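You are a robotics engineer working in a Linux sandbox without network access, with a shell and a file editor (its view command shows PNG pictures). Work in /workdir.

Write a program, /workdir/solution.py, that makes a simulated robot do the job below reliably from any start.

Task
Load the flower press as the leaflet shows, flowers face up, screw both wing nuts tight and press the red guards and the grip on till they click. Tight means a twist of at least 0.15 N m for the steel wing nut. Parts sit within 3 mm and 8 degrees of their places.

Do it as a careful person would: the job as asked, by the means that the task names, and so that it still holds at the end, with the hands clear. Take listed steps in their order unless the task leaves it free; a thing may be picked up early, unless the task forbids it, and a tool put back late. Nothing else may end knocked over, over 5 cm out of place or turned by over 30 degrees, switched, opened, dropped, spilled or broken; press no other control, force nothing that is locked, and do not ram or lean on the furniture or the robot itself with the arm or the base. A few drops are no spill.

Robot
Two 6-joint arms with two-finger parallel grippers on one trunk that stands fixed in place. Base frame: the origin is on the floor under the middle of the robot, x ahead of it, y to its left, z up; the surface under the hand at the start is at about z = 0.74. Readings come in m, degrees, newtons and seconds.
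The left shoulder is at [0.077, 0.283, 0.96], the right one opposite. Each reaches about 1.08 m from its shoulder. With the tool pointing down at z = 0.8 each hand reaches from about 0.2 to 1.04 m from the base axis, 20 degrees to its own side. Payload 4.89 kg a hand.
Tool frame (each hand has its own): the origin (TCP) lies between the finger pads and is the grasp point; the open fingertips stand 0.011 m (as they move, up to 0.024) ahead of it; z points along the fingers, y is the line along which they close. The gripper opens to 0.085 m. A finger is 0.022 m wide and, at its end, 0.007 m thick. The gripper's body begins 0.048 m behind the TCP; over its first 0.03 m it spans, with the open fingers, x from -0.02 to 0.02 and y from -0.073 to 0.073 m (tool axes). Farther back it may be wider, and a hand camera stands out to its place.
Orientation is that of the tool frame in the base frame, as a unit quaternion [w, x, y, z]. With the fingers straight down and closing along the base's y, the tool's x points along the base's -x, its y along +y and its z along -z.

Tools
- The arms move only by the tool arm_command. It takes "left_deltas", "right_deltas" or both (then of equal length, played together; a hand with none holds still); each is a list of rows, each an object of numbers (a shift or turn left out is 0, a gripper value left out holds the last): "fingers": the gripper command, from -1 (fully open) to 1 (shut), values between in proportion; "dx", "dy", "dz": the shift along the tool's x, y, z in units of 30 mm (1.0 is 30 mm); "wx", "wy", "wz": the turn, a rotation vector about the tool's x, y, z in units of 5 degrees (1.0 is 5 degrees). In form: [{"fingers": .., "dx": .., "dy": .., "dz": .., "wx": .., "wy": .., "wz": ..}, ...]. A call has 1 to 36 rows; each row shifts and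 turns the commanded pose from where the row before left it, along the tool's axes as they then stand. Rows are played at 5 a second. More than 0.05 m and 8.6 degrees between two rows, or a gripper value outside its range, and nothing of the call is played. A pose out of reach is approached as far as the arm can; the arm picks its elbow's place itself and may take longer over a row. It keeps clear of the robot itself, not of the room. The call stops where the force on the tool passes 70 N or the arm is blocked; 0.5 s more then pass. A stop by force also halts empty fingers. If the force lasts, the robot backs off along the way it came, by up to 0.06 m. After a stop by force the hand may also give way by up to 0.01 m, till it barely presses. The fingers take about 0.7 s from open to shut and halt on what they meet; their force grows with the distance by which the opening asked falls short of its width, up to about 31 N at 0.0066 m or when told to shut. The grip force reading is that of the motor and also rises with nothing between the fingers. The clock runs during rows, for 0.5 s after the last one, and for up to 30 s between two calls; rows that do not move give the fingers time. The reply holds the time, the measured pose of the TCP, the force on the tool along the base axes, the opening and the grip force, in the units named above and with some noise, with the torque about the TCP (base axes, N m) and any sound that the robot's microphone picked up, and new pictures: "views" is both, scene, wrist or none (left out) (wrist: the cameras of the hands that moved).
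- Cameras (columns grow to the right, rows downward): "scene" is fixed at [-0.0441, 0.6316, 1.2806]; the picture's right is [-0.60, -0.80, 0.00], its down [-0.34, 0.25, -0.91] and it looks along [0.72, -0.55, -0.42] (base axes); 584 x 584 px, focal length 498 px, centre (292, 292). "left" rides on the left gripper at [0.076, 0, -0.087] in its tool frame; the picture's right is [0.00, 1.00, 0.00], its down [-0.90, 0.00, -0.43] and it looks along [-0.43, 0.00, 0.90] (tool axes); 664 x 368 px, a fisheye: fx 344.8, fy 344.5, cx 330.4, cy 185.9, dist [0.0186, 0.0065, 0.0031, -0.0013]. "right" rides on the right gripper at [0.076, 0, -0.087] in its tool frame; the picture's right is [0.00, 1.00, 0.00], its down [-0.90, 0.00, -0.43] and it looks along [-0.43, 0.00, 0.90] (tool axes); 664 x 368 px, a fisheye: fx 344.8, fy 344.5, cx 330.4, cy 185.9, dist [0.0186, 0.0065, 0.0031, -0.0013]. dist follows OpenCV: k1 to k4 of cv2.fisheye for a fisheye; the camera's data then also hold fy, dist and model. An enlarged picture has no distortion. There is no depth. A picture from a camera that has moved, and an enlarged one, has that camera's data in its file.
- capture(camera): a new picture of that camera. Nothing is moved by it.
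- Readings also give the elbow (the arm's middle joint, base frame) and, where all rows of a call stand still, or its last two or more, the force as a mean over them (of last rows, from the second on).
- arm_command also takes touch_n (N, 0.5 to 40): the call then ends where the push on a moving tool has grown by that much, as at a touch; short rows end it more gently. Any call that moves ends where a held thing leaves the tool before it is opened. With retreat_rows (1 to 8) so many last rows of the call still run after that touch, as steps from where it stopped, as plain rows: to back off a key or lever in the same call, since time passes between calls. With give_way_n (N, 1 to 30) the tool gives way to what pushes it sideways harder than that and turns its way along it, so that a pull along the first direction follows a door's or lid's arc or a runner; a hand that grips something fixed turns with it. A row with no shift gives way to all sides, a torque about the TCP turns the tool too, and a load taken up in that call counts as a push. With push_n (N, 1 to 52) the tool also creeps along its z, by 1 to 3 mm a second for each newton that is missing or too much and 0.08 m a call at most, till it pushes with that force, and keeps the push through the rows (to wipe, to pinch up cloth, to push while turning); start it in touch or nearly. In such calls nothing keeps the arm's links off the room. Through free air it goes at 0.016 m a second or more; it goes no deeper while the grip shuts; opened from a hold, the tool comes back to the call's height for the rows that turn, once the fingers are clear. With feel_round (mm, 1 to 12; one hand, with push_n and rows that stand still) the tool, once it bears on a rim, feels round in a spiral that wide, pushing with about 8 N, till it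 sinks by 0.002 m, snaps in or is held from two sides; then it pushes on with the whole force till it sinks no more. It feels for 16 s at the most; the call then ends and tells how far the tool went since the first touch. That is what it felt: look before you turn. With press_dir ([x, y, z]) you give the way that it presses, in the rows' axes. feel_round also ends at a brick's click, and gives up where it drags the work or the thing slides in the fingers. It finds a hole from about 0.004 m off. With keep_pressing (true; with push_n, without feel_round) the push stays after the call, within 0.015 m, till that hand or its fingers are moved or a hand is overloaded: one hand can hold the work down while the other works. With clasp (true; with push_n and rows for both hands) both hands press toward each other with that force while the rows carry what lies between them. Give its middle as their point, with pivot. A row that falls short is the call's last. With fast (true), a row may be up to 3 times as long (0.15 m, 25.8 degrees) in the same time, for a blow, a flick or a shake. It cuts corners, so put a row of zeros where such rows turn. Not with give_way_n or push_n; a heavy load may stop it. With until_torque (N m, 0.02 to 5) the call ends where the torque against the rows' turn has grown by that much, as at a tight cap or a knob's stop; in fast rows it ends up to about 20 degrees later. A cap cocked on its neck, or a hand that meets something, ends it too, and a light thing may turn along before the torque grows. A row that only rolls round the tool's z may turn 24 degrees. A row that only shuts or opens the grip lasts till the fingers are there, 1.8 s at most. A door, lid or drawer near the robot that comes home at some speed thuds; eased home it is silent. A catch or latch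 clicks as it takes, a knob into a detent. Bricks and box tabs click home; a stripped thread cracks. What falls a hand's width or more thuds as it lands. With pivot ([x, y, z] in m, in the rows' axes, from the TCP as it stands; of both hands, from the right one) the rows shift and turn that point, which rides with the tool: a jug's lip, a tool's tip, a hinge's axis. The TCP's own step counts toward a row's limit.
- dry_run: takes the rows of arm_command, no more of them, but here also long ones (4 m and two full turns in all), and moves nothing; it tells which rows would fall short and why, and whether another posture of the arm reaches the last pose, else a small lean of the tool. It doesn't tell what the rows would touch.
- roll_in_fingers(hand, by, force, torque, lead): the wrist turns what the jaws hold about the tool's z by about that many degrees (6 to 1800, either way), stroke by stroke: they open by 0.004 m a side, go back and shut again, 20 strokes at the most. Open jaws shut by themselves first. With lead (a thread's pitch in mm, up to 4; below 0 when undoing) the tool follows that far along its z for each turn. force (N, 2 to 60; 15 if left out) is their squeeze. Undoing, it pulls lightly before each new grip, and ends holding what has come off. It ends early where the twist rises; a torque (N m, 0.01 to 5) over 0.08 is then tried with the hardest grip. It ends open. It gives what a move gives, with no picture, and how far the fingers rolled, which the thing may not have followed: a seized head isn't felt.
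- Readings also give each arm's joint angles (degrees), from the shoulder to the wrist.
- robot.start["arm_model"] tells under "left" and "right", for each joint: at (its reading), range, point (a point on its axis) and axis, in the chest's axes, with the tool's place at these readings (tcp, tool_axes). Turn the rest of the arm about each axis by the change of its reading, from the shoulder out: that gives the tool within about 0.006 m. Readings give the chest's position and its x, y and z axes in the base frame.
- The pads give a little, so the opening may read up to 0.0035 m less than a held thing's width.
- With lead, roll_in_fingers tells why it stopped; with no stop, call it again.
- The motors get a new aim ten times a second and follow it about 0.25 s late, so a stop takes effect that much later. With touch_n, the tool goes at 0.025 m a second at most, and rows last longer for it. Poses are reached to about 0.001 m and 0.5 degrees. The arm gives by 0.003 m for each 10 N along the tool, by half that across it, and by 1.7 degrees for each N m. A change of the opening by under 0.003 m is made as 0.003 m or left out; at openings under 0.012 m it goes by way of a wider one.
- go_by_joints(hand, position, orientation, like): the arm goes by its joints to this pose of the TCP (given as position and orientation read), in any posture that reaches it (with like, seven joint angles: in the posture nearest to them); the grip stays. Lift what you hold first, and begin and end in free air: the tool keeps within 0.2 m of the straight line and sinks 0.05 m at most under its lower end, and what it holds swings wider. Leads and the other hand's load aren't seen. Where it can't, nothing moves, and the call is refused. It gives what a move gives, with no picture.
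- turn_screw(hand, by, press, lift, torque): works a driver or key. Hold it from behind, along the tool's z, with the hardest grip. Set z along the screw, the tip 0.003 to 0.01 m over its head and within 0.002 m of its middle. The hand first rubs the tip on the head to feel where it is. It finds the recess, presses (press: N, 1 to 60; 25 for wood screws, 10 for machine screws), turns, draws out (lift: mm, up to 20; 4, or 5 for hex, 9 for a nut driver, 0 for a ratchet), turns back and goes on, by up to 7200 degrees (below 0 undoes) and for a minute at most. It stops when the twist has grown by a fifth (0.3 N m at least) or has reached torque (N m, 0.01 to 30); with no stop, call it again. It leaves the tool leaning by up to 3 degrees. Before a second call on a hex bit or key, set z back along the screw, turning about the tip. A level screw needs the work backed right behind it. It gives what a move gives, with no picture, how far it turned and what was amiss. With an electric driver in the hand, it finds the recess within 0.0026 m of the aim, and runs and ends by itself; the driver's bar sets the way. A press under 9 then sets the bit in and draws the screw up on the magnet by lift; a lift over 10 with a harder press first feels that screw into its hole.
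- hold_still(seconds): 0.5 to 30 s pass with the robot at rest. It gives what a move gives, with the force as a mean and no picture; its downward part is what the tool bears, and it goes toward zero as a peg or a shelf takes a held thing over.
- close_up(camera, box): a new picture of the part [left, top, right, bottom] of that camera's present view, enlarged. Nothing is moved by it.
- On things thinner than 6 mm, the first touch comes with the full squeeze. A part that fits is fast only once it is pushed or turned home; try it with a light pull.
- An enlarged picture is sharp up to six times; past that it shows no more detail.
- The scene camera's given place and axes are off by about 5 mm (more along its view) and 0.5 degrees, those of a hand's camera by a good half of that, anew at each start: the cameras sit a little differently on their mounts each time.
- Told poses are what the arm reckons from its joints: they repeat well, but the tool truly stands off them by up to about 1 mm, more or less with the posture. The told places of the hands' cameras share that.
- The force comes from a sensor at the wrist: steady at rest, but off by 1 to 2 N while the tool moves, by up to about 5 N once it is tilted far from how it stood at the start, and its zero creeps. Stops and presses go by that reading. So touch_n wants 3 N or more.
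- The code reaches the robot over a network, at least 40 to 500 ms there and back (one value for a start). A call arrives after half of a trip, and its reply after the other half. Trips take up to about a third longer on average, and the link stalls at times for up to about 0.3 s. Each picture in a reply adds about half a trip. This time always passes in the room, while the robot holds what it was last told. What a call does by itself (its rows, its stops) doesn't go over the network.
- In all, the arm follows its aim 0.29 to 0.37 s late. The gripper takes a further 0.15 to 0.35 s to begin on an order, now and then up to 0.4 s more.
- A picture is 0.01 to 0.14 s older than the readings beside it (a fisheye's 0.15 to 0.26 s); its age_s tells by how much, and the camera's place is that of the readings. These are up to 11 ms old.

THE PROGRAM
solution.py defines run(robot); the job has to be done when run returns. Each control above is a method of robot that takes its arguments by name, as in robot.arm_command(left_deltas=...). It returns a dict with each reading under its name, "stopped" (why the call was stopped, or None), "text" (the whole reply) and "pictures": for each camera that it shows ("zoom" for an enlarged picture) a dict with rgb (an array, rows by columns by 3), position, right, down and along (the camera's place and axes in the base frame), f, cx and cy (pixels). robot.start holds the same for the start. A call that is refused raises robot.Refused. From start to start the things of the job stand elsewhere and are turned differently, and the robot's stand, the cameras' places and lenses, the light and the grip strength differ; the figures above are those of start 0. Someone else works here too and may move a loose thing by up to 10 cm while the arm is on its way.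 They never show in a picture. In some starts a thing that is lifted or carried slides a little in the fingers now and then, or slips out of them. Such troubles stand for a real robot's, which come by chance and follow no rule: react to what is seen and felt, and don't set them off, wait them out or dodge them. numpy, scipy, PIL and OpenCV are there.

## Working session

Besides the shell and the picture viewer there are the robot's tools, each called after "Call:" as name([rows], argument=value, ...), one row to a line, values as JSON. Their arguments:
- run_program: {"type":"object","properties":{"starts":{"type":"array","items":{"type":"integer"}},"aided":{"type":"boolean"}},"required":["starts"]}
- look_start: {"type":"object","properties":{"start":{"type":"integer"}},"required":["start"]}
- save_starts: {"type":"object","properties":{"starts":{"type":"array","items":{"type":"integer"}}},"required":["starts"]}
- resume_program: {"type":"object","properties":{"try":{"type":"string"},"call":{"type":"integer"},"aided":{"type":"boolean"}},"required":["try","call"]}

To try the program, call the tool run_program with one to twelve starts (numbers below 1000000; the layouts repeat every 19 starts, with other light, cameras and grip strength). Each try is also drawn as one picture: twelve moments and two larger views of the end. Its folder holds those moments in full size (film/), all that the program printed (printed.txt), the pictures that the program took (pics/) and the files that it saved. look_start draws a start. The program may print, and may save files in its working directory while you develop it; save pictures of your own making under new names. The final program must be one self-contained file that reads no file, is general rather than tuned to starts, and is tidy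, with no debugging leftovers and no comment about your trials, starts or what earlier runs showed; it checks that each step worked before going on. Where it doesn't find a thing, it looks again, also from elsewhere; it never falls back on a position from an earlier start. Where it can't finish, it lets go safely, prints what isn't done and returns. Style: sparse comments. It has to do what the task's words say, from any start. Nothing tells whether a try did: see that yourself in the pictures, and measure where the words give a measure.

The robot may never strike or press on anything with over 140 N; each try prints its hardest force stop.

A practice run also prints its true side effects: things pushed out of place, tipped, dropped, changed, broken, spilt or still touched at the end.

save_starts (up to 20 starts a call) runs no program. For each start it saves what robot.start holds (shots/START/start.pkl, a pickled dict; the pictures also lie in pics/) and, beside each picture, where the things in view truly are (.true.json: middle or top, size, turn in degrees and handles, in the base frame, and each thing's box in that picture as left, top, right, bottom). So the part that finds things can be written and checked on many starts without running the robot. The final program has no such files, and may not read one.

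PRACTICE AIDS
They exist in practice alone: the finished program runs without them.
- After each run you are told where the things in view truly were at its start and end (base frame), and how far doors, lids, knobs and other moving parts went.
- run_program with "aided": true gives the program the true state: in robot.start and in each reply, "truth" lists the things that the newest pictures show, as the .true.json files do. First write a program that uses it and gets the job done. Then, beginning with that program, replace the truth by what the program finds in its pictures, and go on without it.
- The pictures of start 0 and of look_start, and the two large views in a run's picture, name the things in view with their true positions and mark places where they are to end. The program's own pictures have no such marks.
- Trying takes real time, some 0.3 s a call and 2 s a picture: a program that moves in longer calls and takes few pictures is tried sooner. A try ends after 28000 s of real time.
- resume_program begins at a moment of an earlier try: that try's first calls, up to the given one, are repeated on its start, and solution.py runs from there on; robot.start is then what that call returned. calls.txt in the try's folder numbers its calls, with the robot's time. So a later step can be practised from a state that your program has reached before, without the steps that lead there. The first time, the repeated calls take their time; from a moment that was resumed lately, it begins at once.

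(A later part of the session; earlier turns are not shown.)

```bash
cd /workdir; cat src/a_geo.py src/b_cam.py src/c_shapes.py; cat dev/dbg.py
```

```text
"""Loads the flower press, tightens its wing nuts and presses on the guards and the grip."""
import copy
import itertools
from collections import Counter, namedtuple
from functools import cache, cached_property

import cv2
import numpy as np
from scipy import ndimage
from scipy.spatial import ConvexHull
from scipy.spatial.distance import cdist
from scipy.spatial.transform import Rotation

MM = 0.001
X, Y, Z = np.eye(3)
TABLE = 0.74


def unit(v):
    v = np.asarray(v, float)
    return v / (np.linalg.norm(v, axis=-1, keepdims=True) + 1e-12)


def turn(axis, degrees):
    return Rotation.from_rotvec(unit(axis) * np.radians(degrees)).as_matrix()


def swing(a, b):
    """The shortest turn that takes direction a to direction b."""
    return turn(np.cross(a, b), angle(a, b))


def angle(a, b):
    return np.degrees(np.arccos(np.clip(unit(a) @ unit(b), -1, 1)))


def wrap(degrees, period=360):
    return (degrees + period / 2) % period - period / 2


def heading(v):
    return np.degrees(np.arctan2(v[1], v[0]))


def without(v, axis):
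    """The direction of v without its part along this axis."""
    return unit(v - axis * (v @ axis))


def apart(a, b):
    return float(np.linalg.norm(np.asarray(a)[:2] - np.asarray(b)[:2]))


class Pose:
    def __init__(self, p=(0, 0, 0), R=None):
        self.p = np.array(p, float)
        self.R = np.eye(3) if R is None else np.array(R, float)

    def __mul__(self, other):
        return Pose(self(other.p), self.R @ other.R)

    def __call__(self, points):
        return np.asarray(points, float) @ self.R.T + self.p

    def inverse(self):
        return Pose(-self.R.T @ self.p, self.R.T)

    def shifted(self, by):
        return Pose(self.p + by, self.R)

    def nudged(self, step):
        """Moved by three millimetre and three degree values along and about its own axes."""
        return self * Pose(np.asarray(step[:3]) * MM, Rotation.from_rotvec(np.radians(step[3:])).as_matrix())


def axes(y, z):
    return np.stack([np.cross(y, z), y, z], 1)


def downward(yaw=0.0, tilt=0.0):
    """Tool axes with the fingers down; a positive tilt swings them toward the camera's side."""
    return turn(Z, yaw) @ np.diag([-1.0, 1.0, -1.0]) @ turn(Y, tilt)


# ---------------------------------------------------------------- cameras

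CAMERA_MOUNT = Pose([0.076, 0, -0.087], np.array([[0, 1, 0], [-0.9025, 0, -0.4308], [-0.4308, 0, 0.9025]]).T)


class View:
    def __init__(self, picture, error, tool=None, opening=None):
        axes = np.array([picture[k] for k in ('right', 'down', 'along')], float).T
        self.told = Pose(picture['position'], Rotation.from_matrix(axes).as_matrix())
        self.tool, self.opening, self.error = tool, opening, error
        self.correct()
        self.rgb = picture['rgb']
        self.f = picture['f']
        self.centre = np.array([picture['cx'], picture['cy']])
        self.dist = picture.get('dist')

    def correct(self):
        self.pose = self.told.nudged(self.error)

    def project(self, points):
        q = (points - self.pose.p) @ self.pose.R
        if self.dist is None:
            return self.centre + self.f * q[..., :2] / np.maximum(q[..., 2:], 1e-6)
        t = np.arctan2(np.linalg.norm(q[..., :2], axis=-1, keepdims=True), q[..., 2:])
        bend = 1 + sum(k * t ** (2 * i + 2) for i, k in enumerate(self.dist))
        return self.centre + self.f * t * bend * unit(q[..., :2])

    def rays(self, pixels):
        q = (np.asarray(pixels, float) - self.centre) / self.f
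        return np.concatenate([q, np.ones_like(q[..., :1])], -1) @ self.pose.R.T

    def on_level(self, pixels, z):
        rays, eye = self.rays(pixels), self.pose.p
        return eye + rays * (z - eye[2]) / rays[..., 2:]


# ---------------------------------------------------------------- the parts (sizes in mm, z = 0 at each part's foot)

def ring(radius, z, x=0.0, n=28):
    t = np.linspace(0, 2 * np.pi, n, endpoint=False)
    return np.stack([x + radius * np.cos(t), radius * np.sin(t), np.full(n, float(z))], 1) * MM


def lathe(*profile, x=0.0):
    return np.vstack([ring(radius, z, x) for radius, z in profile])


def box(xs, ys, zs):
    return np.array(list(itertools.product(xs, ys, zs)), float) * MM


def slab(length, width, height, corner):
    rounded = lathe((corner, 0), (corner, height))[::2]
    return np.vstack([rounded + offset for offset in box((corner - length / 2, length / 2 - corner),
                                                         (corner - width / 2, width / 2 - corner), (0,))])


def wing(side):
    outline = ((6.8, 2.4), (11.8, 4.3), (18.6, 12), (17.8, 17.7), (13.3, 17.7), (6.6, 9))
    return np.array([(side * x, y, z) for x, z in outline for y in (-1.8, 1.8)]) * MM


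def skin(piece):
    """Points on a convex piece's surface, about 5 mm apart."""
    spans = [np.linspace(low, high, int((high - low) / MM / 5) + 2) for low, high in zip(piece.min(0), piece.max(0))]
    points, faces = box(*spans) / MM, ConvexHull(piece).equations
    outside = (points @ faces[:, :3].T + faces[:, 3]).max(1)
    return np.vstack([points[(outside < 0.3 * MM) & (outside > -2.5 * MM)], piece[::max(1, len(piece) // 25)]])


class Shape:
    """Convex pieces whose joint outline is seen, rims on its faces, screens that hide them, and further shapes."""

    def __init__(self, pieces, rims=(), screens=(), extras=()):
        self.pieces, self.rims, self.screens, self.extras = list(pieces), list(rims), list(screens), list(extras)
        self.points = np.vstack(self.pieces)
        self.size = np.ptp(self.points, axis=0)
        self.middle = (self.points.min(0) + self.points.max(0)) / 2

    @cached_property
    def cloud(self):
        return np.vstack([skin(piece) for piece in self.pieces + self.screens])

    def behind(self, screens):
        return Shape(self.pieces, self.rims, self.screens + list(screens), self.extras)


STUD_X, STUD_TOP, BASE_TOP, SHEET, STACK_TOP = 61, 100, 16, 3.96, 63.6
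BOARDS = ('sheet', 'top', 'base')


def stud(foot, x=0.0):
    return Shape([lathe((2.85, foot), (2.85, STUD_TOP - 1.2), (1.8, STUD_TOP), x=x)], [ring(1.8, STUD_TOP, x)])


def press_shape(parts=()):
    """The press with these parts, whose poses are given in its frame."""
    level = BASE_TOP + sum(SHEET if part.kind == 'sheet' else 12 for part in parts if part.kind in BOARDS)
    fittings = [piece for part in parts if part.kind not in BOARDS for piece in part.pieces()]
    studs = [stud(level, x) for x in (-STUD_X, STUD_X)]
    screens = [s.points for s in studs] + fittings
    extras = [s.behind(fittings) for s in studs]
    extras += [Shape(part.pieces(), map(part.pose, part.shape.rims), screens) for part in parts if part.kind == 'top']
    board = np.vstack([slab(170, 56, BASE_TOP - 1.5, 2), slab(167.5, 53.5, BASE_TOP, 2)])
    stack = [slab(157, 48.5, level, 2) if level > 60 else slab(151, 46.5, level, 2)] * bool(parts)
    return Shape([board], screens=stack + screens, extras=extras)


SHAPES = {
    'base': press_shape(),
    'sheet': Shape([slab(150, 45, 4, 2)], [ring(3.75, 4, x) for x in (-STUD_X, STUD_X)]),
    'top': Shape([slab(156, 48, 12, 3)], [ring(3.75, 12, x) for x in (-STUD_X, 0, STUD_X)]),
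    'washer': Shape([lathe((11.6, 0), (12, 0.4), (12, 4.6), (11.6, 5))], [ring(4.4, 0), ring(4.4, 5)]),
    'nut': Shape([lathe((7.2, 0), (7.2, 9)), wing(-1), wing(1)], [ring(3.1, 0), ring(3.1, 9)]),
    'guard': Shape([lathe((7, 0), (7, 13), (4, 16))], [ring(4, 16), ring(3, 0)]),
    'grip': Shape([lathe((3, 0), (3.9, 1), (3.9, 10)), lathe((8, 10), (8, 18.2)),
                   lathe((8, 18.2), (14, 22.2), (14, 30), (9.3, 35))], [ring(9.3, 35)]),
}
SHAPES['head'] = Shape(SHAPES['grip'].pieces[1:], SHAPES['grip'].rims)


class Thing:
    def __init__(self, kind, pose, name=None, quality=0.0):
        self.kind, self.pose, self.name, self.quality = kind, pose, name or kind, quality
        self.shape, self.step = SHAPES[kind], None

    @property
    def middle(self):
        return self.pose(self.shape.middle)

    def at(self, pose):
        other = copy.copy(self)
        other.pose = pose
        return other

    def pieces(self):
        return [self.pose(piece) for piece in self.shape.pieces + self.shape.screens]

    def cloud(self):
        return self.pose(self.shape.cloud)


def finger_reach(opening):
    """How far the fingertips stand ahead of the TCP."""
    return 0.011 + 0.0572 * (np.sqrt(1 - ((opening / 2 - 0.0052) / 0.0572) ** 2) - 0.758)


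# The hand as boxes: x range, y range and z range in the tool frame.
BODY = np.array([((-20, 20), (-42, 42), (-99, -47)), ((-40, 40), (-40, 40), (-300, -98)), ((-54, -29), (-14, 14), (-118, -80)),
                 ((38, 70), (-8, 8), (-124, -100)), ((62, 98), (-14, 14), (-113, -79))], float)


def finger_boxes(opening):
    half, tip, boxes = opening / 2 / MM, finger_reach(opening) / MM, []
    for s in (-1, 1):
        boxes += [((-11, 11), sorted((s * half, s * (half + 7.5))), (tip - 38, tip)),
                  ((-9, 9), sorted((s * half, s * (half + 14))), (tip - 38, tip - 7)),
                  ((-14, 14), sorted((s * half, s * (half + 31))), (-75, tip - 36)),
                  ((-14, 14), sorted((s * 40, s * (63 + half / 4))), (-82, -50))]
    return np.array(boxes)


def gripper_boxes(opening):
    return np.vstack([BODY, finger_boxes(opening)])


import pickle,time,sys,traceback,inspect as _inspect
LOG=[]; OUT=open('log.txt','w'); STATE=dict(t=0,calls=0,depth=0); FITS=[]
np.set_printoptions(precision=2,suppress=True,linewidth=250)
def say(*a): print('%6.1f #%d'%(STATE['t'],STATE['calls']),' '*STATE['depth'],*a,file=OUT,flush=True)
def ps(p): return '(%.1f %.1f %.1f y%.1f t%.1f)'%(*(p.p*1000),heading(p.R[:,0]),angle(p.R[:,2],Z))
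def tp(p): return '(%.1f %.1f %.1f y%.0f t%.1f)'%(*(p.p*1000),lean_and_yaw(p.R)[1],angle(p.R[:,2],-Z))
def brief(x):
    if isinstance(x,Thing): return '%s%s q%.2f'%(x.name,ps(x.pose),x.quality)
    if isinstance(x,Pose): return ps(x)
    if isinstance(x,Arm): return x.name
    if isinstance(x,Move): return 'Move[%s c%.1f d%.1f drop%d to%s]'%(x.arm.name,x.cost,x.grasp.depth,x.drop,ps(x.place.pose))
    if isinstance(x,Step): return '%s@%d,%.0f'%x
    if isinstance(x,View): return 'v%d'%x.n
    if isinstance(x,(list,tuple)): return '['+','.join(map(brief,x))+']' if len(x)<9 else '[%d]'%len(x)
    if isinstance(x,float): return '%.3f'%x
    return '' if callable(x) else str(x)
class Spy:
    def __init__(s,r): s.r=r; s.start=r.start; s.Refused=r.Refused
    def __getattr__(s,n):
        def f(**k):
            r=getattr(s.r,n)(**k); STATE['calls']+=1; STATE['t']=r.get('time',STATE['t']); STATE['truth']=r.get('truth',None)
            extra=[l[:150] for l in r['text'].split('\n') if l and not l.startswith(('left','right','chest','time','truth'))] if n=='arm_command' else []
            STATE['snaps']=STATE.get('snaps',0)+sum('snap' in l or 'click' in l for l in r['text'].split('\n') if l.startswith('heard'))
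            if extra or 'push_n' in k or 'until_torque' in k:
                h='left' if 'left_deltas' in k else 'right'
                say('.',h[0],{a:b for a,b in k.items() if 'deltas' not in a and a!='press_dir'},np.round(np.array(r[h+'_position'])*1e3,1),'F',r[h+'_contact_force'],'M',r[h+'_moment'],'w',r[h+'_grip_width'],*extra)
            return r
        return f
_look=Arm.look
def _dlook(self,*a,**k):
    v=_look(self,*a,**k); v.n=len(LOG)
    LOG.append(dict(position=v.told.p,right=v.told.R[:,0],down=v.told.R[:,1],along=v.told.R[:,2],f=v.f,cx=v.centre[0],cy=v.centre[1],
        enc=cv2.imencode('.jpg',v.rgb,[1,94,cv2.IMWRITE_JPEG_SAMPLING_FACTOR,cv2.IMWRITE_JPEG_SAMPLING_FACTOR_444])[1],tag=sys._getframe(1).f_code.co_name,hand=self.name,tool=(v.tool.p,v.tool.R),opening=v.opening,error=self.camera_error.copy(),time=self.reply['time'],truth=STATE.get('truth')))
    return v
Arm.look=_dlook
def _mark(name):
    f=globals()[name]
    def g(shape,start,views,*a,**k):
        r=f(shape,start,views,*a,**k); who=sys._getframe(1).f_code.co_name
        if who not in('best_of','<listcomp>','calibrate') and sys._getframe(2).f_code.co_name not in('find_boards','find_small'):
            p0=start if name=='fit' else start[0][0]; m=shape.middle
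            say('~',who,name,brief(views),'q%.2f'%r[1],'d',(r[0](m)-p0(m))*1e3,'rot',np.degrees(Rotation.from_matrix(r[0].R@p0.R.T).as_rotvec()).round(1))
            for v in views: FITS.append((v.n,who,r[1],r[0](outline(shape,r[0],v)[0])))
        return r
    globals()[name]=g
_mark('fit'); _mark('best_of')
def _wrap(cls,name,enter=True):
    f=getattr(cls,name)
    def g(self,*a,**k):
        if enter: say('>',name,*map(brief,a))
        STATE['depth']+=1
        try: r=f(self,*a,**k)
        except Exception as e:
            STATE['depth']-=1; say('!',name,repr(e)); raise
        STATE['depth']-=1
        if name=='take': say('= took',brief(a[1].arm.load),'tool',tp(a[1].arm.pose),'w',a[1].arm.opening)
        elif name=='release': say('= release',brief(r),'rel',ps(STATE['job'].press.pose.inverse()*r.pose),'tool',tp(a[0].pose))
        elif name=='calibrate': say('= cal',a[0].camera_error)
        elif name in('look_around','search'): say('= things',*['\n      '+brief(t) for t in self.known()] if name=='look_around' else '','missing',dict(self.missing()))
        elif name=='see_press': say('= press',ps(self.press.pose))
        elif name=='inspect': say('= inspect',r,brief(a[0]))
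        elif r is not None or not enter: say('=',name,brief(r))
        return r
    setattr(cls,name,g)
for n in('look_around','search','look_for_lost','calibrate','clear_round','drag','shove','take','set_down','put_on','recover','load','tighten','press_home','withdraw'): _wrap(Job,n)
for n in('inspect','see_part','see_press','release','detour','nearer_press','hemmed_in'): _wrap(Job,n,False)
_init=Job.__init__
def _dinit(self,robot): _init(self,robot); STATE['job']=self
Job.__init__=_dinit
_run=run
def run(robot):
    t0=time.time()
    try: _run(Spy(robot))
    except Exception: traceback.print_exc(); say(traceback.format_exc())
    finally:
        pickle.dump(LOG,open('log.pkl','wb')); pickle.dump(FITS,open('fits.pkl','wb'))
        print('END t=%.0f calls=%d pics=%d real=%.0f mem=%d left=%d snaps=%d'%(STATE['t'],STATE['calls'],len(LOG),time.time()-t0,__import__('resource').getrusage(0).ru_maxrss//1024,len(STATE['job'].todo),STATE.get('snaps',0)))
```

```bash
cd /workdir; sed -n 252,297p src/h_job.py; cat src/d_fit.py
```

```text
            return None
        height = step.z * MM if part.kind in BOARDS else seen.p[2]
        part.pose, part.step = Pose([*seen.p[:2], height], turn(Z, heading(seen.R[:, 0]))), step
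        return part

    def note(self, part):
        self.parts = [other for other in self.parts if other.step != part.step] + [part]
        self.press.shape = press_shape(self.parts)

    def see_load(self, arm, width=1.0):
        """Takes the held thing's pose in the hand anew. Returns the picture, with that thing masked."""
        view, (thing, frame) = arm.look(arm.carried.middle, width), (arm.carried, arm.pose.R)
        pose, quality = fit(thing.shape, thing.pose, [view], (2, 0.7, 1.5, 2, 5, 2), frame=frame)
        if quality < 0.7:
            slid, _ = best_of(thing.shape, [(thing.pose, (s, 1, s, 4, 2.5 * s, 3)) for s in (4, 8, 12)], [view], frame=frame)
            pose, quality = max((pose, quality), (slid, agreement(thing.shape, slid, [view]) - 0.05), key=lambda r: r[1])
        if quality < 0.4:
            raise Trouble(f'the {thing.name} is not seen in the hand')
        arm.load.pose = arm.pose.inverse() * pose
        return masked(view, arm.carried)

    # ------------------------------------------------------------ planning

    def seats(self, step):
        kind = kind_of(step.name)
        flowers = [heading(part.pose.R[:, 0]) for part in self.parts if part.name in FLOWERS]
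        yaws = range(0, 360, 180 if kind in BOARDS else 15)
        if step.name in FLOWERS and flowers:
            yaws = [180 * round(flowers[0] / 180)]
        rise = (STUD_TOP + 15 - step.z) * MM if kind != 'grip' else 0.03
        return [Place(0, self.press.pose * Pose(np.array([step.x, 0, step.z]) * MM, turn(Z, yaw)), rise, HOLDS[kind].lean,
                      HOLDS[kind].drop, 180 * (kind == 'nut')) for yaw in yaws]

    def spots(self, thing, near, rests, margin, step=0.015):
        """Places on bare table for the thing in these attitudes, the nearest first."""
        bare, places = self.ground.bareness([t for t in self.known() if t is not thing]), []
        grid = level_grid(near, 0.3, TABLE, step).reshape(-1, 3)
        for cost, R in rests:
            cloud = SHAPES[thing.kind].cloud @ R.T
            centres = grid[lookup(bare, self.ground.cells(grid)) > margin]
            room = lookup(bare, self.ground.cells(centres[:, None] + cloud[::7])).min(1)
            places += [Place(cost + 12 * apart(p, near) + 40 * max(0, 2 * margin - free) + self.ground.exposure(p),
                             Pose(p - Z * cloud[:, 2].min(), R), 0.04, 56, 11 if thing.kind in BOARDS else 5)
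                       for p, free in zip(centres, room) if free >= margin]
        return sorted(places, key=lambda place: place.cost)



# ---------------------------------------------------------------- fitting a shape to the edges in pictures

def covered(view, pieces, margin=0):
    """A mask of the pixels that these convex pieces (base frame) cover."""
    mask = np.zeros(view.rgb.shape[:2], np.uint8)
    camera = view.pose
    for piece in pieces:
        piece = piece[(piece - camera.p) @ camera.R[:, 2] > 0.005]
        if len(piece) > 2:
            pixels = np.clip(view.project(piece), -9000, 9000)
            cv2.fillConvexPoly(mask, cv2.convexHull(np.round(pixels * 8).astype(np.int32)), 1, shift=3)
    if margin:
        mask = ndimage.maximum_filter(mask, 2 * int(margin) + 1)
    return mask > 0


def lookup(image, pixels, outside=0):
    x, y = np.moveaxis(np.round(pixels).astype(int), -1, 0)
    inside = (x >= 0) & (y >= 0) & (x < image.shape[1]) & (y < image.shape[0])
    return np.where(inside, image[np.where(inside, y, 0), np.where(inside, x, 0)], outside)


def prepare(view):
    """Adds to a view its smoothed picture and the mask of what the hand hides."""
    fingers = [view.tool(box(*b)) for b in finger_boxes(view.opening)]
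    view.hidden = covered(view, fingers, max(3, view.f * 0.008))
    view.smooth = cv2.GaussianBlur(np.sqrt(view.rgb.astype(np.float32) + 8) * 16, (0, 0), 0.9)
    view.channels = None
    return view


def masked(view, thing):
    other = copy.copy(view)
    other.hidden = view.hidden | covered(view, thing.pieces(), max(3, view.f * 0.008))
    return other


def hull(piece, pose, view):
    pixels = view.project(pose(piece)).astype(np.float32)
    order = cv2.convexHull(pixels, returnPoints=False)[:, 0]
    return piece[order], pixels[order]


def within(polygon, pixels, margin):
    sides = np.roll(polygon, -1, 0) - polygon
    inward = unit(sides[:, ::-1] * [-1, 1])
    return (np.einsum('psk,sk->ps', pixels[:, None] - polygon, inward) > -margin).all(1)


def outline(shape, pose, view, samples=260):
    """Points (part frame) on the visible outline and rims, with their normals in the picture."""
    solids = [hull(piece, pose, view) for piece in shape.pieces]
    screens = [hull(piece, pose, view)[1] for piece in shape.screens]
    eye = pose.inverse()(view.pose.p)
    loops = solids + [(rim, view.project(pose(rim))) for rim in shape.rims
                      if unit(eye - rim[0])[2] * np.sign(rim[0, 2] - shape.middle[2] + 1e-6) > 0.15]
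    lengths = [np.linalg.norm(np.roll(pixels, -1, 0) - pixels, axis=1) for _, pixels in loops]
    spacing = sum(map(np.sum, lengths)) / samples
    found = [outline(extra, pose, view, samples // 3) for extra in shape.extras]
    for i, ((corners, pixels), length) in enumerate(zip(loops, lengths)):
        ends, solid = np.cumsum(length), i < len(solids)
        along = np.arange(0, ends[-1], max(1.5, spacing if solid else spacing / 3))
        k = np.searchsorted(ends, along, side='right')
        after = (k + 1) % len(corners)
        share = 1 - (ends[k] - along) / (length[k] + 1e-9)
        points = corners[k] + share[:, None] * (corners[after] - corners[k])
        seen = view.project(pose(points))
        keep = ~lookup(view.hidden, seen, True)
        for other in screens + [polygon for j, (_, polygon) in enumerate(solids) if solid and j != i]:
            keep &= ~within(other, seen, 1.5)
        found.append((points[keep], unit((pixels[after] - pixels[k])[:, ::-1] * [1, -1])[keep]))
    return tuple(map(np.vstack, zip(*found)))


def find_edges(view, pixels, normals, reach):
    """For each point: where along its normal, within reach pixels, the best edge lies, and its strength."""
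    stride = max(0.5, reach / 12)
    offsets = np.arange(-reach - 3 * stride, reach + 3.1 * stride, stride)
    profile = 0
    for side in (-1.5, 0, 1.5):
        at = pixels[:, None] + normals[:, None] * offsets[:, None] + (normals[:, ::-1] * [side, -side])[:, None]
        profile = profile + cv2.remap(view.smooth, at.astype(np.float32), None, cv2.INTER_LINEAR,
                                      borderMode=cv2.BORDER_REPLICATE) / 3
    slope = ndimage.gaussian_filter1d(profile, 0.8, axis=1, order=1) / stride
    grey = slope.mean(2, keepdims=True)
    slope = np.sqrt(grey[..., 0] ** 2 + 3 * np.sum((slope - grey) ** 2, 2))
    peaks = (slope[:, 1:-1] >= slope[:, :-2]) & (slope[:, 1:-1] > slope[:, 2:])
    merit = np.sqrt(slope[:, 1:-1]) * peaks * np.exp(-0.5 * (offsets[1:-1] / reach) ** 2)
    k, rows = merit.argmax(1) + 1, np.arange(len(pixels))
    a, b, c = slope[rows, k - 1], slope[rows, k], slope[rows, k + 1]
    shift = np.clip(0.5 * (a - c) / np.minimum(a - 2 * b + c, -1e-6), -0.5, 0.5)
    return offsets[k] + shift * stride, b * peaks[rows, k - 1]


def edge_marks(shape, pose, view, reach):
    """Outline points, their normals, the edges found within reach (m), and pixels per metre."""
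    points, normals = outline(shape, pose, view)
    if len(points) < 8:
        return None
    pixels = view.project(pose(points))
    scale = view.f / max(0.02, np.mean((pose(points) - view.pose.p) @ view.pose.R[:, 2]))
    offset, strength = find_edges(view, pixels, normals, max(2.0, reach * scale))
    return points, normals, pixels + normals * offset[:, None], np.minimum(1, strength / 2), scale


def misfit(marks, pose, view):
    points, normals, edges, weight, scale = marks
    return np.sum((view.project(pose(points)) - edges) * normals, 1) / scale


def improve(errors, strength, step):
    """One robust Gauss-Newton step; the unknowns are in units of how far they may be off."""
    slopes = np.stack([errors(step + 0.01 * e) for e in np.eye(len(step))], 1)
    now = errors(step)
    slopes, change = (slopes - now[:, None]) / 0.01, np.zeros(len(step))
    for _ in range(6):
        weighted = slopes.T * (0.1 * strength / (1 + (now + slopes @ change) ** 2) ** 2)
        change = -np.linalg.solve(weighted @ slopes + np.eye(len(step)), weighted @ now + step)
    return step + change


def pivot_of(shape, pose, frame):
    pose = Pose(pose.p, Rotation.from_matrix(pose.R).as_matrix())
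    pivot = Pose(pose(shape.middle), pose.R if frame is None else frame)
    return pivot, pivot.inverse() * pose


def fit(shape, pose, views, freedom, reaches=(4, 2.5, 1.5, 1, 0.6), frame=None):
    """The pose that best lays the shape on the edges, and the share of its outline that lies on one.

    freedom: how far the first pose may be off, in mm along and degrees about the part's or the frame's axes.
    """
    (pivot, inner), step = pivot_of(shape, pose, frame), np.zeros(6)
    place = lambda step: pivot.nudged(step * freedom) * inner
    for reach in np.array(reaches) * MM:
        found = [(m, v) for v in views for m in [edge_marks(shape, place(step), v, reach)] if m]
        if not found:
            return pose, 0.0
        errors = lambda s: np.concatenate([misfit(m, p, v) for p in [place(s)] for m, v in found]) / (0.35 * reach)
        step = improve(errors, np.concatenate([m[3] for m, _ in found]), step)
    return place(step), agreement(shape, place(step), views)


def agreement(shape, pose, views):
    hits = []
    for view in views:
        marks = edge_marks(shape, pose, view, 2.5 * MM)
        if marks:
            near = np.abs(misfit(marks, pose, view)) < max(0.5 * MM, 1 / marks[4])
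            hits.append(near * marks[3])
    return float(np.concatenate(hits).mean()) if hits else 0.0
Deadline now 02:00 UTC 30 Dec
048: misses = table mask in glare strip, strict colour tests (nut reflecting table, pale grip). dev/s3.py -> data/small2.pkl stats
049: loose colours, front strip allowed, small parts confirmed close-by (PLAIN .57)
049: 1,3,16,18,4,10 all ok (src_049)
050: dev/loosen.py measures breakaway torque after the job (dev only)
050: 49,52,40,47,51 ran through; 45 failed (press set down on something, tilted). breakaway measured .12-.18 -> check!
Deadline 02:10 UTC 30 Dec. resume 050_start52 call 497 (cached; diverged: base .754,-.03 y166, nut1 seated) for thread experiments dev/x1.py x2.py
```

```bash
cd /workdir; ls runs | tail -30; d=$(ls -d runs/050*45*); ls $d; grep -n "" $d/log.txt | sed -n 1,140p | cut -c1-200
```

```text
046_start3
046_start4
047_start0
047_start12
047_start15
047_start3
047_start5
047_start7
048_start1
048_start16
048_start17
048_start18
048_start2
048_start9
049_start1
049_start10
049_start16
049_start18
049_start3
049_start4
050_start40
050_start45
050_start47
050_start49
050_start51
050_start52
051_start52
052_start52
053_start52
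054_start52
calls.txt
film
film.png
fits.pkl
log.pkl
log.txt
pics
printed.txt
solution.py
1:   0.0 #0  > look_around
2:  23.0 #15   > calibrate left [v0,v1,v2,v3,v4,v5,v6]
3:  54.4 #29   = cal [-1.77 -1.81 -2.93 -0.31  0.11  0.27]
4:  78.4 #44   > calibrate right [v14,v15,v16,v17,v18,v19,v20]
5: 110.3 #58   = cal [-1.22 -1.56 -3.19  0.03 -0.13  0.1 ]
6: 110.3 #58   > search [14] []
7: 152.5 #63     ~ examine best_of [v28,v29] q0.16 d [ 4.85 -7.56  2.36] rot [49.2 53.  78.5]
8: 152.5 #63    = inspect False washer(707.0 304.7 750.8 y93.1 t66.3) q0.16
9: 160.7 #67     ~ examine best_of [v30,v31] q0.82 d [-0.06 -0.13 -0.66] rot [5.1 2.6 0.1]
10: 160.7 #67    = inspect True washer(660.2 488.2 740.4 y0.4 t0.5) q0.82
11: 170.1 #71     ~ examine best_of [v32,v33] q0.69 d [-0.18  0.05  0.31] rot [179.8   0.    3.2]
12: 170.1 #71    = inspect True guard(747.2 110.7 740.4 y-0.0 t0.4) q0.69
13: 183.2 #76     ~ examine best_of [v34,v35] q0.73 d [ 0.16 -0.06 -0.12] rot [4.7 7.3 0.9]
14: 183.2 #76    = inspect True nut(721.9 -227.6 747.2 y-148.1 t90.1) q0.73
15: 196.1 #81     ~ examine best_of [v36,v37] q0.69 d [-0.21 -0.1   0.05] rot [-1.3  0.6  0. ]
16: 196.1 #81    = inspect True guard(729.0 145.3 740.3 y-0.0 t0.4) q0.69
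17: 208.4 #86     ~ examine best_of [v38,v39] q0.75 d [ 0.74 -0.02 -1.58] rot [ 6.6 -2.7  2.5]
18: 208.4 #86    = inspect True nut(711.3 -380.0 747.2 y-118.5 t89.8) q0.75
19: 217.7 #90     ~ examine best_of [v40,v41] q0.76 d [ 0.16 -0.26 -0.65] rot [ 0.1  0.6 -0.2]
20: 217.7 #90    = inspect True grip(716.3 -91.4 743.6 y-105.0 t65.7) q0.76
21: 217.7 #90   = things missing {'washer': 1}
22: 217.7 #90  = things 
23:      blue(830.8 -236.6 750.0 y0.9 t0.7) q0.90 
24:      purple(886.3 -426.3 746.3 y-8.7 t16.1) q0.88 
25:      pink(830.8 -310.4 749.9 y-3.1 t0.3) q0.88 
26:      yellow(841.3 -163.2 749.5 y2.1 t0.8) q0.88 
27:      divider(805.6 411.5 750.3 y177.0 t0.4) q0.84 
28:      divider(828.1 524.3 747.8 y23.7 t5.3) q0.84 
29:      divider(890.8 150.9 746.3 y21.4 t15.5) q0.82 
30:      divider(846.6 344.2 750.4 y-0.0 t1.0) q0.81 
31:      top(826.0 -51.4 748.0 y10.2 t12.7) q0.79 
32:      divider(827.5 258.3 749.6 y172.8 t0.8) q0.78 
33:      washer(660.2 488.2 740.4 y0.4 t0.5) q0.82 
34:      guard(747.2 110.7 740.4 y-0.0 t0.4) q0.69 
35:      nut(721.9 -227.6 747.2 y-148.1 t90.1) q0.73 
36:      guard(729.0 145.3 740.3 y-0.0 t0.4) q0.69 
37:      nut(711.3 -380.0 747.2 y-118.5 t89.8) q0.75 
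38:      grip(716.3 -91.4 743.6 y-105.0 t65.7) q0.76 
39:      base(863.9 41.7 740.3 y2.7 t0.2) q0.90 missing {'washer': 1}
40: 217.7 #90  > load divider@0,16
41: 232.1 #95    ~ fit_press fit [v42,v43] q0.81 d [-0.51  0.42  0.09] rot [ 0. -0. -0.]
42: 232.1 #95   = press (863.4 42.2 740.1 y2.6 t0.0)
43: 232.1 #95   = nearer_press Move[left c6.5 d7.0 drop0 to(733.4 162.2 740.0 y-57.4 t0.0)]
44: 232.1 #95   > clear_round base(733.4 162.2 740.0 y-57.4 t0.0) q0.90
45: 244.9 #99     ~ examine best_of [v44,v45] q0.70 d [-0.2  -0.08 -0.12] rot [-0.1  0.   0. ]
46: 244.9 #99    = inspect True guard(747.0 110.6 740.3 y0.0 t0.4) q0.70
47: 244.9 #99    > take guard(747.0 110.6 740.3 y0.0 t0.4) q0.70 Move[left c1.4 d5.0 drop0 to(837.1 185.7 740.1 y-0.0 t0.4)]
48: 250.2 #102     ~ take fit [v46] q0.73 d [ 0.23 -0.22 -0.08] rot [-0.1  0.  -0.1]
49: 255.2 #104    = took guard(-0.6 -0.0 29.3 y164.5 t179.6) q0.70 tool (746.7 110.7 769.5 y-16 t0.3) w 0.0136
50: 255.2 #104    > set_down left 
51: 257.8 #106     ~ see_load fit [v47] q0.84 d [ 0.14  0.09 -0.26] rot [-0.3  0.  -0. ]
52: 261.3 #107     . l {'touch_n': 4} [836.7 185.1 770.1] F [-0.8, 0.1, 0.9] M [-0.01, -0.1, 0.02] w 0.0136 stopped in row 13 (left hand): the force on the tool changed by as much as was asked; the co
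53: 263.6 #109     = release guard(837.5 185.8 740.3 y-0.1 t0.5) q0.70 rel (-19.2 144.6 0.2 y-2.8 t0.5) tool (836.9 185.3 769.8 y-16 t0.9)
54: 263.6 #109    = set_down guard(837.5 185.8 740.3 y-0.1 t0.5) q0.70
55: 263.6 #109   = clear_round True
56: 270.7 #114    ~ fit_press fit [v48,v49] q0.88 d [0.01 0.22 0.  ] rot [ 0.  -0.  -0.1]
57: 270.7 #114   = press (863.4 42.4 740.0 y2.6 t0.0)
58: 270.7 #114   = nearer_press Move[left c5.5 d7.0 drop0 to(733.4 162.4 740.0 y-57.4 t0.0)]
59: 270.7 #114   > clear_round base(733.4 162.4 740.0 y-57.4 t0.0) q0.90
60: 282.4 #118     ~ examine best_of [v50,v51] q0.70 d [-0.26 -0.05  0.31] rot [ 0.  -0.1  0. ]
61: 282.4 #118    = inspect True guard(728.7 145.3 740.6 y0.0 t0.5) q0.70
62: 282.4 #118    > take guard(728.7 145.3 740.6 y0.0 t0.5) q0.70 Move[left c2.0 d5.0 drop0 to(743.9 310.3 740.0 y-0.0 t0.4)]
63: 287.3 #121     ~ take fit [v52] q0.73 d [ 0.21 -0.02 -0.12] rot [-0.1 -0.   0. ]
64: 292.3 #123    = took guard(0.5 -0.0 29.2 y179.5 t179.8) q0.70 tool (729.3 145.4 769.7 y-0 t0.5) w 0.0139
65: 292.3 #123    > set_down left 
66: 295.1 #125     ~ see_load fit [v53] q0.79 d [ 0.29  0.2  -0.22] rot [-0.1 -0.1 -0. ]
67: 298.9 #126     . l {'touch_n': 4} [744.2 309.9 770.1] F [-0.6, 0.4, 0.5] M [-0.07, -0.08, 0.01] w 0.0139 stopped in row 14 (left hand): the force on the tool changed by as much as was asked; the c
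68: 301.4 #128     = release guard(744.3 310.6 740.2 y-0.4 t0.3) q0.70 rel (-106.9 273.3 0.2 y-3.0 t0.3) tool (744.7 310.2 769.6 y-1 t0.6)
69: 301.4 #128    = set_down guard(744.3 310.6 740.2 y-0.4 t0.3) q0.70
70: 301.4 #128   = clear_round True
71: 309.1 #133    ~ fit_press fit [v54,v55] q0.86 d [ 0.17 -0.18 -0.13] rot [ 0.  -0.   0.1]
72: 309.1 #133   = press (863.6 42.2 739.9 y2.6 t0.0)
73: 309.1 #133   = nearer_press Move[left c4.5 d7.0 drop0 to(733.6 162.2 740.0 y-57.4 t0.0)]
74: 309.1 #133   > take base(863.6 42.2 739.9 y2.6 t0.0) q0.90 Move[left c4.5 d7.0 drop0 to(733.6 162.2 740.0 y-57.4 t0.0)]
75: 315.9 #136    ~ take fit [v56] q0.95 d [ 0.1  -0.2   0.04] rot [-0.  0.  0.]
76: 321.5 #138   = took base(-8.5 -0.0 26.6 y179.5 t170.0) q0.90 tool (850.7 41.7 764.6 y2 t10.0) w 0.0561
77: 321.5 #138   > set_down left 
78: 324.9 #140    ~ see_load fit [v57] q0.91 d [-0.04  0.36 -0.3 ] rot [-0.   0.1 -0.1]
79: 327.8 #141    . l {'touch_n': 4} [727.3 173.1 769.9] F [0.0, 0.4, -1.4] M [-0.03, 0.01, 0.0] w 0.0561 stopped in row 11 (left hand): the force on the tool changed by as much as was asked; the comm
80: 330.4 #143    . l {'touch_n': 4} [727.4 173.1 769.5] F [0.2, 0.0, -1.4] M [0.03, 0.05, -0.02] w 0.0561 stopped in row 5 (left hand): the force on the tool changed by as much as was asked; the comm
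81: 332.5 #145    = release base(734.6 162.9 743.8 y-57.7 t0.3) q0.90 rel (-123.3 126.4 4.0 y-60.3 t0.3) tool (727.9 173.4 769.0 y-58 t9.8)
82: 332.5 #145   = set_down base(734.6 162.9 743.8 y-57.7 t0.3) q0.90
83: 340.1 #150    ~ fit_press fit [v58,v59] q0.62 d [0.43 1.51 0.27] rot [ 0.   0.  -0.7]
84: 340.1 #150   = press (734.0 163.7 740.3 y-58.1 t0.0)
85: 351.6 #154    ~ examine best_of [v60,v61] q0.81 d [-0.34 -0.21  0.93] rot [-1.1  0.4  0.1]
86: 351.6 #154   = inspect True divider(827.1 258.0 750.6 y172.9 t0.4) q0.81
87: 351.6 #154   > take divider(827.1 258.0 750.6 y172.9 t0.4) q0.81 Move[left c1.0 d9.5 drop9 to(734.0 163.7 756.3 y121.9 t0.0)]
88: 356.8 #157    ~ take fit [v62] q0.99 d [ 0.45 -0.04 -0.18] rot [ 0.3  0.1 -0.1]
89: 362.3 #159   = took divider(9.5 -0.0 15.9 y-0.3 t179.8) q0.81 tool (837.1 257.0 766.2 y-7 t0.5) w 0.0449
90: 362.3 #159   > put_on divider@0,16 Move[left c1.0 d9.5 drop9 to(734.0 163.7 756.3 y121.9 t0.0)]
91: 365.6 #161    ~ see_load fit [v63] q0.94 d [-0.13  0.54 -0.02] rot [-0.  -0.3 -0.2]
92: 365.6 #161    ~ fit_press fit [v63] q0.45 d [-0.44 -0.29  0.18] rot [0.  0.  0.2]
93: 365.6 #161   ! put_on Trouble('the press is not where it was')
94: 365.6 #161  ! load Trouble('the press is not where it was')
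95: 365.6 #161  > recover
96: 373.1 #164   = release divider(827.3 258.4 750.0 y172.7 t0.1) q0.81 rel (-31.0 129.2 9.7 y-129.2 t0.1) tool (837.3 256.8 764.9 y-7 t0.4)
97: 373.1 #164  > load divider@0,16
98: 380.7 #169    ~ fit_press fit [v64,v65] q0.65 d [-0.2   0.01  0.16] rot [-0.   0.   0.1]
99: 380.7 #169   = press (733.8 163.7 740.2 y-58.0 t0.0)
100: 389.1 #173    ~ examine best_of [v66,v67] q0.83 d [ 0.04 -0.2   0.24] rot [-0.2  0.  -0.1]
101: 389.1 #173   = inspect True divider(827.3 258.2 750.2 y172.5 t0.1) q0.83
102: 389.1 #173   > take divider(827.3 258.2 750.2 y172.5 t0.1) q0.83 Move[left c1.0 d9.5 drop9 to(733.8 163.7 756.2 y122.0 t0.0)]
103: 394.2 #176    ~ take fit [v68] q1.00 d [-0.04 -0.26  0.04] rot [ 0.1  0.2 -0. ]
104: 400.0 #178   = took divider(9.9 0.0 15.7 y-0.5 t179.8) q0.83 tool (837.1 256.5 766.0 y-8 t0.1) w 0.0449
105: 400.0 #178   > put_on divider@0,16 Move[left c1.0 d9.5 drop9 to(733.8 163.7 756.2 y122.0 t0.0)]
106: 403.3 #180    ~ see_load fit [v69] q0.94 d [-0.08  0.15 -0.12] rot [-0.1 -0.1 -0.2]
107: 403.3 #180    ~ fit_press fit [v69] q0.45 d [-0.15 -0.31  0.19] rot [-0.   0.   0.1]
108: 403.3 #180   ! put_on Trouble('the press is not where it was')
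109: 403.3 #180  ! load Trouble('the press is not where it was')
110: 403.3 #180  > recover
111: 409.8 #182   . l {'touch_n': 4} [837.  256.2 766.8] F [0.2, 1.0, 1.0] M [-0.13, 0.0, 0.03] w 0.0449 stopped in row 13 (left hand): the force on the tool changed by as much as was asked; the comma
112: 411.0 #183   = release divider(827.6 258.1 750.2 y172.0 t0.6) q0.83 rel (-30.2 129.6 10.1 y-130.0 t0.6) tool (837.6 256.5 765.9 y-8 t0.6)
113: 411.0 #183  > load divider@0,16
114: 418.7 #188    ~ fit_press fit [v70,v71] q0.63 d [0.18 0.21 0.15] rot [ 0.  0. -0.]
115: 418.7 #188   = press (734.0 163.9 740.2 y-58.0 t0.0)
116: 427.1 #192    ~ examine best_of [v72,v73] q0.83 d [-0.33 -0.06  0.35] rot [-0.9 -0.1 -0. ]
117: 427.1 #192   = inspect True divider(827.3 258.0 750.6 y172.0 t0.3) q0.83
118: 427.1 #192   > take divider(827.3 258.0 750.6 y172.0 t0.3) q0.83 Move[left c1.0 d9.5 drop9 to(734.0 163.9 756.2 y122.0 t0.0)]
119: 432.4 #195    ~ take fit [v74] q0.99 d [ 0.19 -0.23 -0.11] rot [ 0.2  0.2 -0.1]
120: 438.0 #197   = took divider(10.5 -0.0 15.7 y-0.8 t179.7) q0.83 tool (837.9 256.9 766.2 y-9 t0.0) w 0.0452
121: 438.0 #197   > put_on divider@0,16 Move[left c1.0 d9.5 drop9 to(734.0 163.9 756.2 y122.0 t0.0)]
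122: 441.3 #199    ~ see_load fit [v75] q0.95 d [-0.33  0.37 -0.15] rot [-0.2 -0.3 -0.1]
123: 441.3 #199    ~ fit_press fit [v75] q0.40 d [-1.   -0.77  0.09] rot [-0.   0.   0.2]
124: 441.3 #199   ! put_on Trouble('the press is not where it was')
125: 441.3 #199  ! load Trouble('the press is not where it was')
126: 441.3 #199  > recover
127: 449.0 #202   = release divider(827.4 258.2 750.6 y171.7 t0.2) q0.83 rel (-30.3 129.2 10.4 y-130.4 t0.2) tool (838.3 256.3 765.3 y-9 t0.3)
128: 449.0 #202  > load divider@0,16
129: 456.7 #207    ~ fit_press fit [v76,v77] q0.63 d [-0.06 -0.09  0.21] rot [ 0.   0.  -0.1]
130: 456.7 #207   = press (733.9 163.9 740.2 y-58.1 t0.0)
131: 465.0 #211    ~ examine best_of [v78,v79] q0.83 d [-0.52 -0.11 -0.45] rot [-0.3 -0.2 -0.1]
132: 465.0 #211   = inspect True divider(826.9 258.1 750.1 y171.5 t0.2) q0.83
133: 465.0 #211   > take divider(826.9 258.1 750.1 y171.5 t0.2) q0.83 Move[left c1.0 d9.5 drop9 to(733.9 163.9 756.2 y121.9 t0.0)]
134: 470.2 #214    ~ take fit [v80] q0.99 d [ 0.28 -0.11  0.14] rot [0.2 0.2 0. ]
135: 476.0 #216   = took divider(10.5 -0.0 15.9 y-1.1 t179.7) q0.83 tool (837.6 256.9 766.1 y-10 t0.3) w 0.0452
136: 476.0 #216   > put_on divider@0,16 Move[left c1.0 d9.5 drop9 to(733.9 163.9 756.2 y121.9 t0.0)]
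137: 479.3 #218    ~ see_load fit [v81] q0.94 d [ 0.04 -0.22 -0.09] rot [-0.1 -0.1 -0.1]
138: 479.3 #218    ~ fit_press fit [v81] q0.43 d [-0.63 -0.51  0.2 ] rot [-0.   0.   0.1]
139: 479.3 #218   ! put_on Trouble('the press is not where it was')
140: 479.3 #218  ! load Trouble('the press is not where it was')
```

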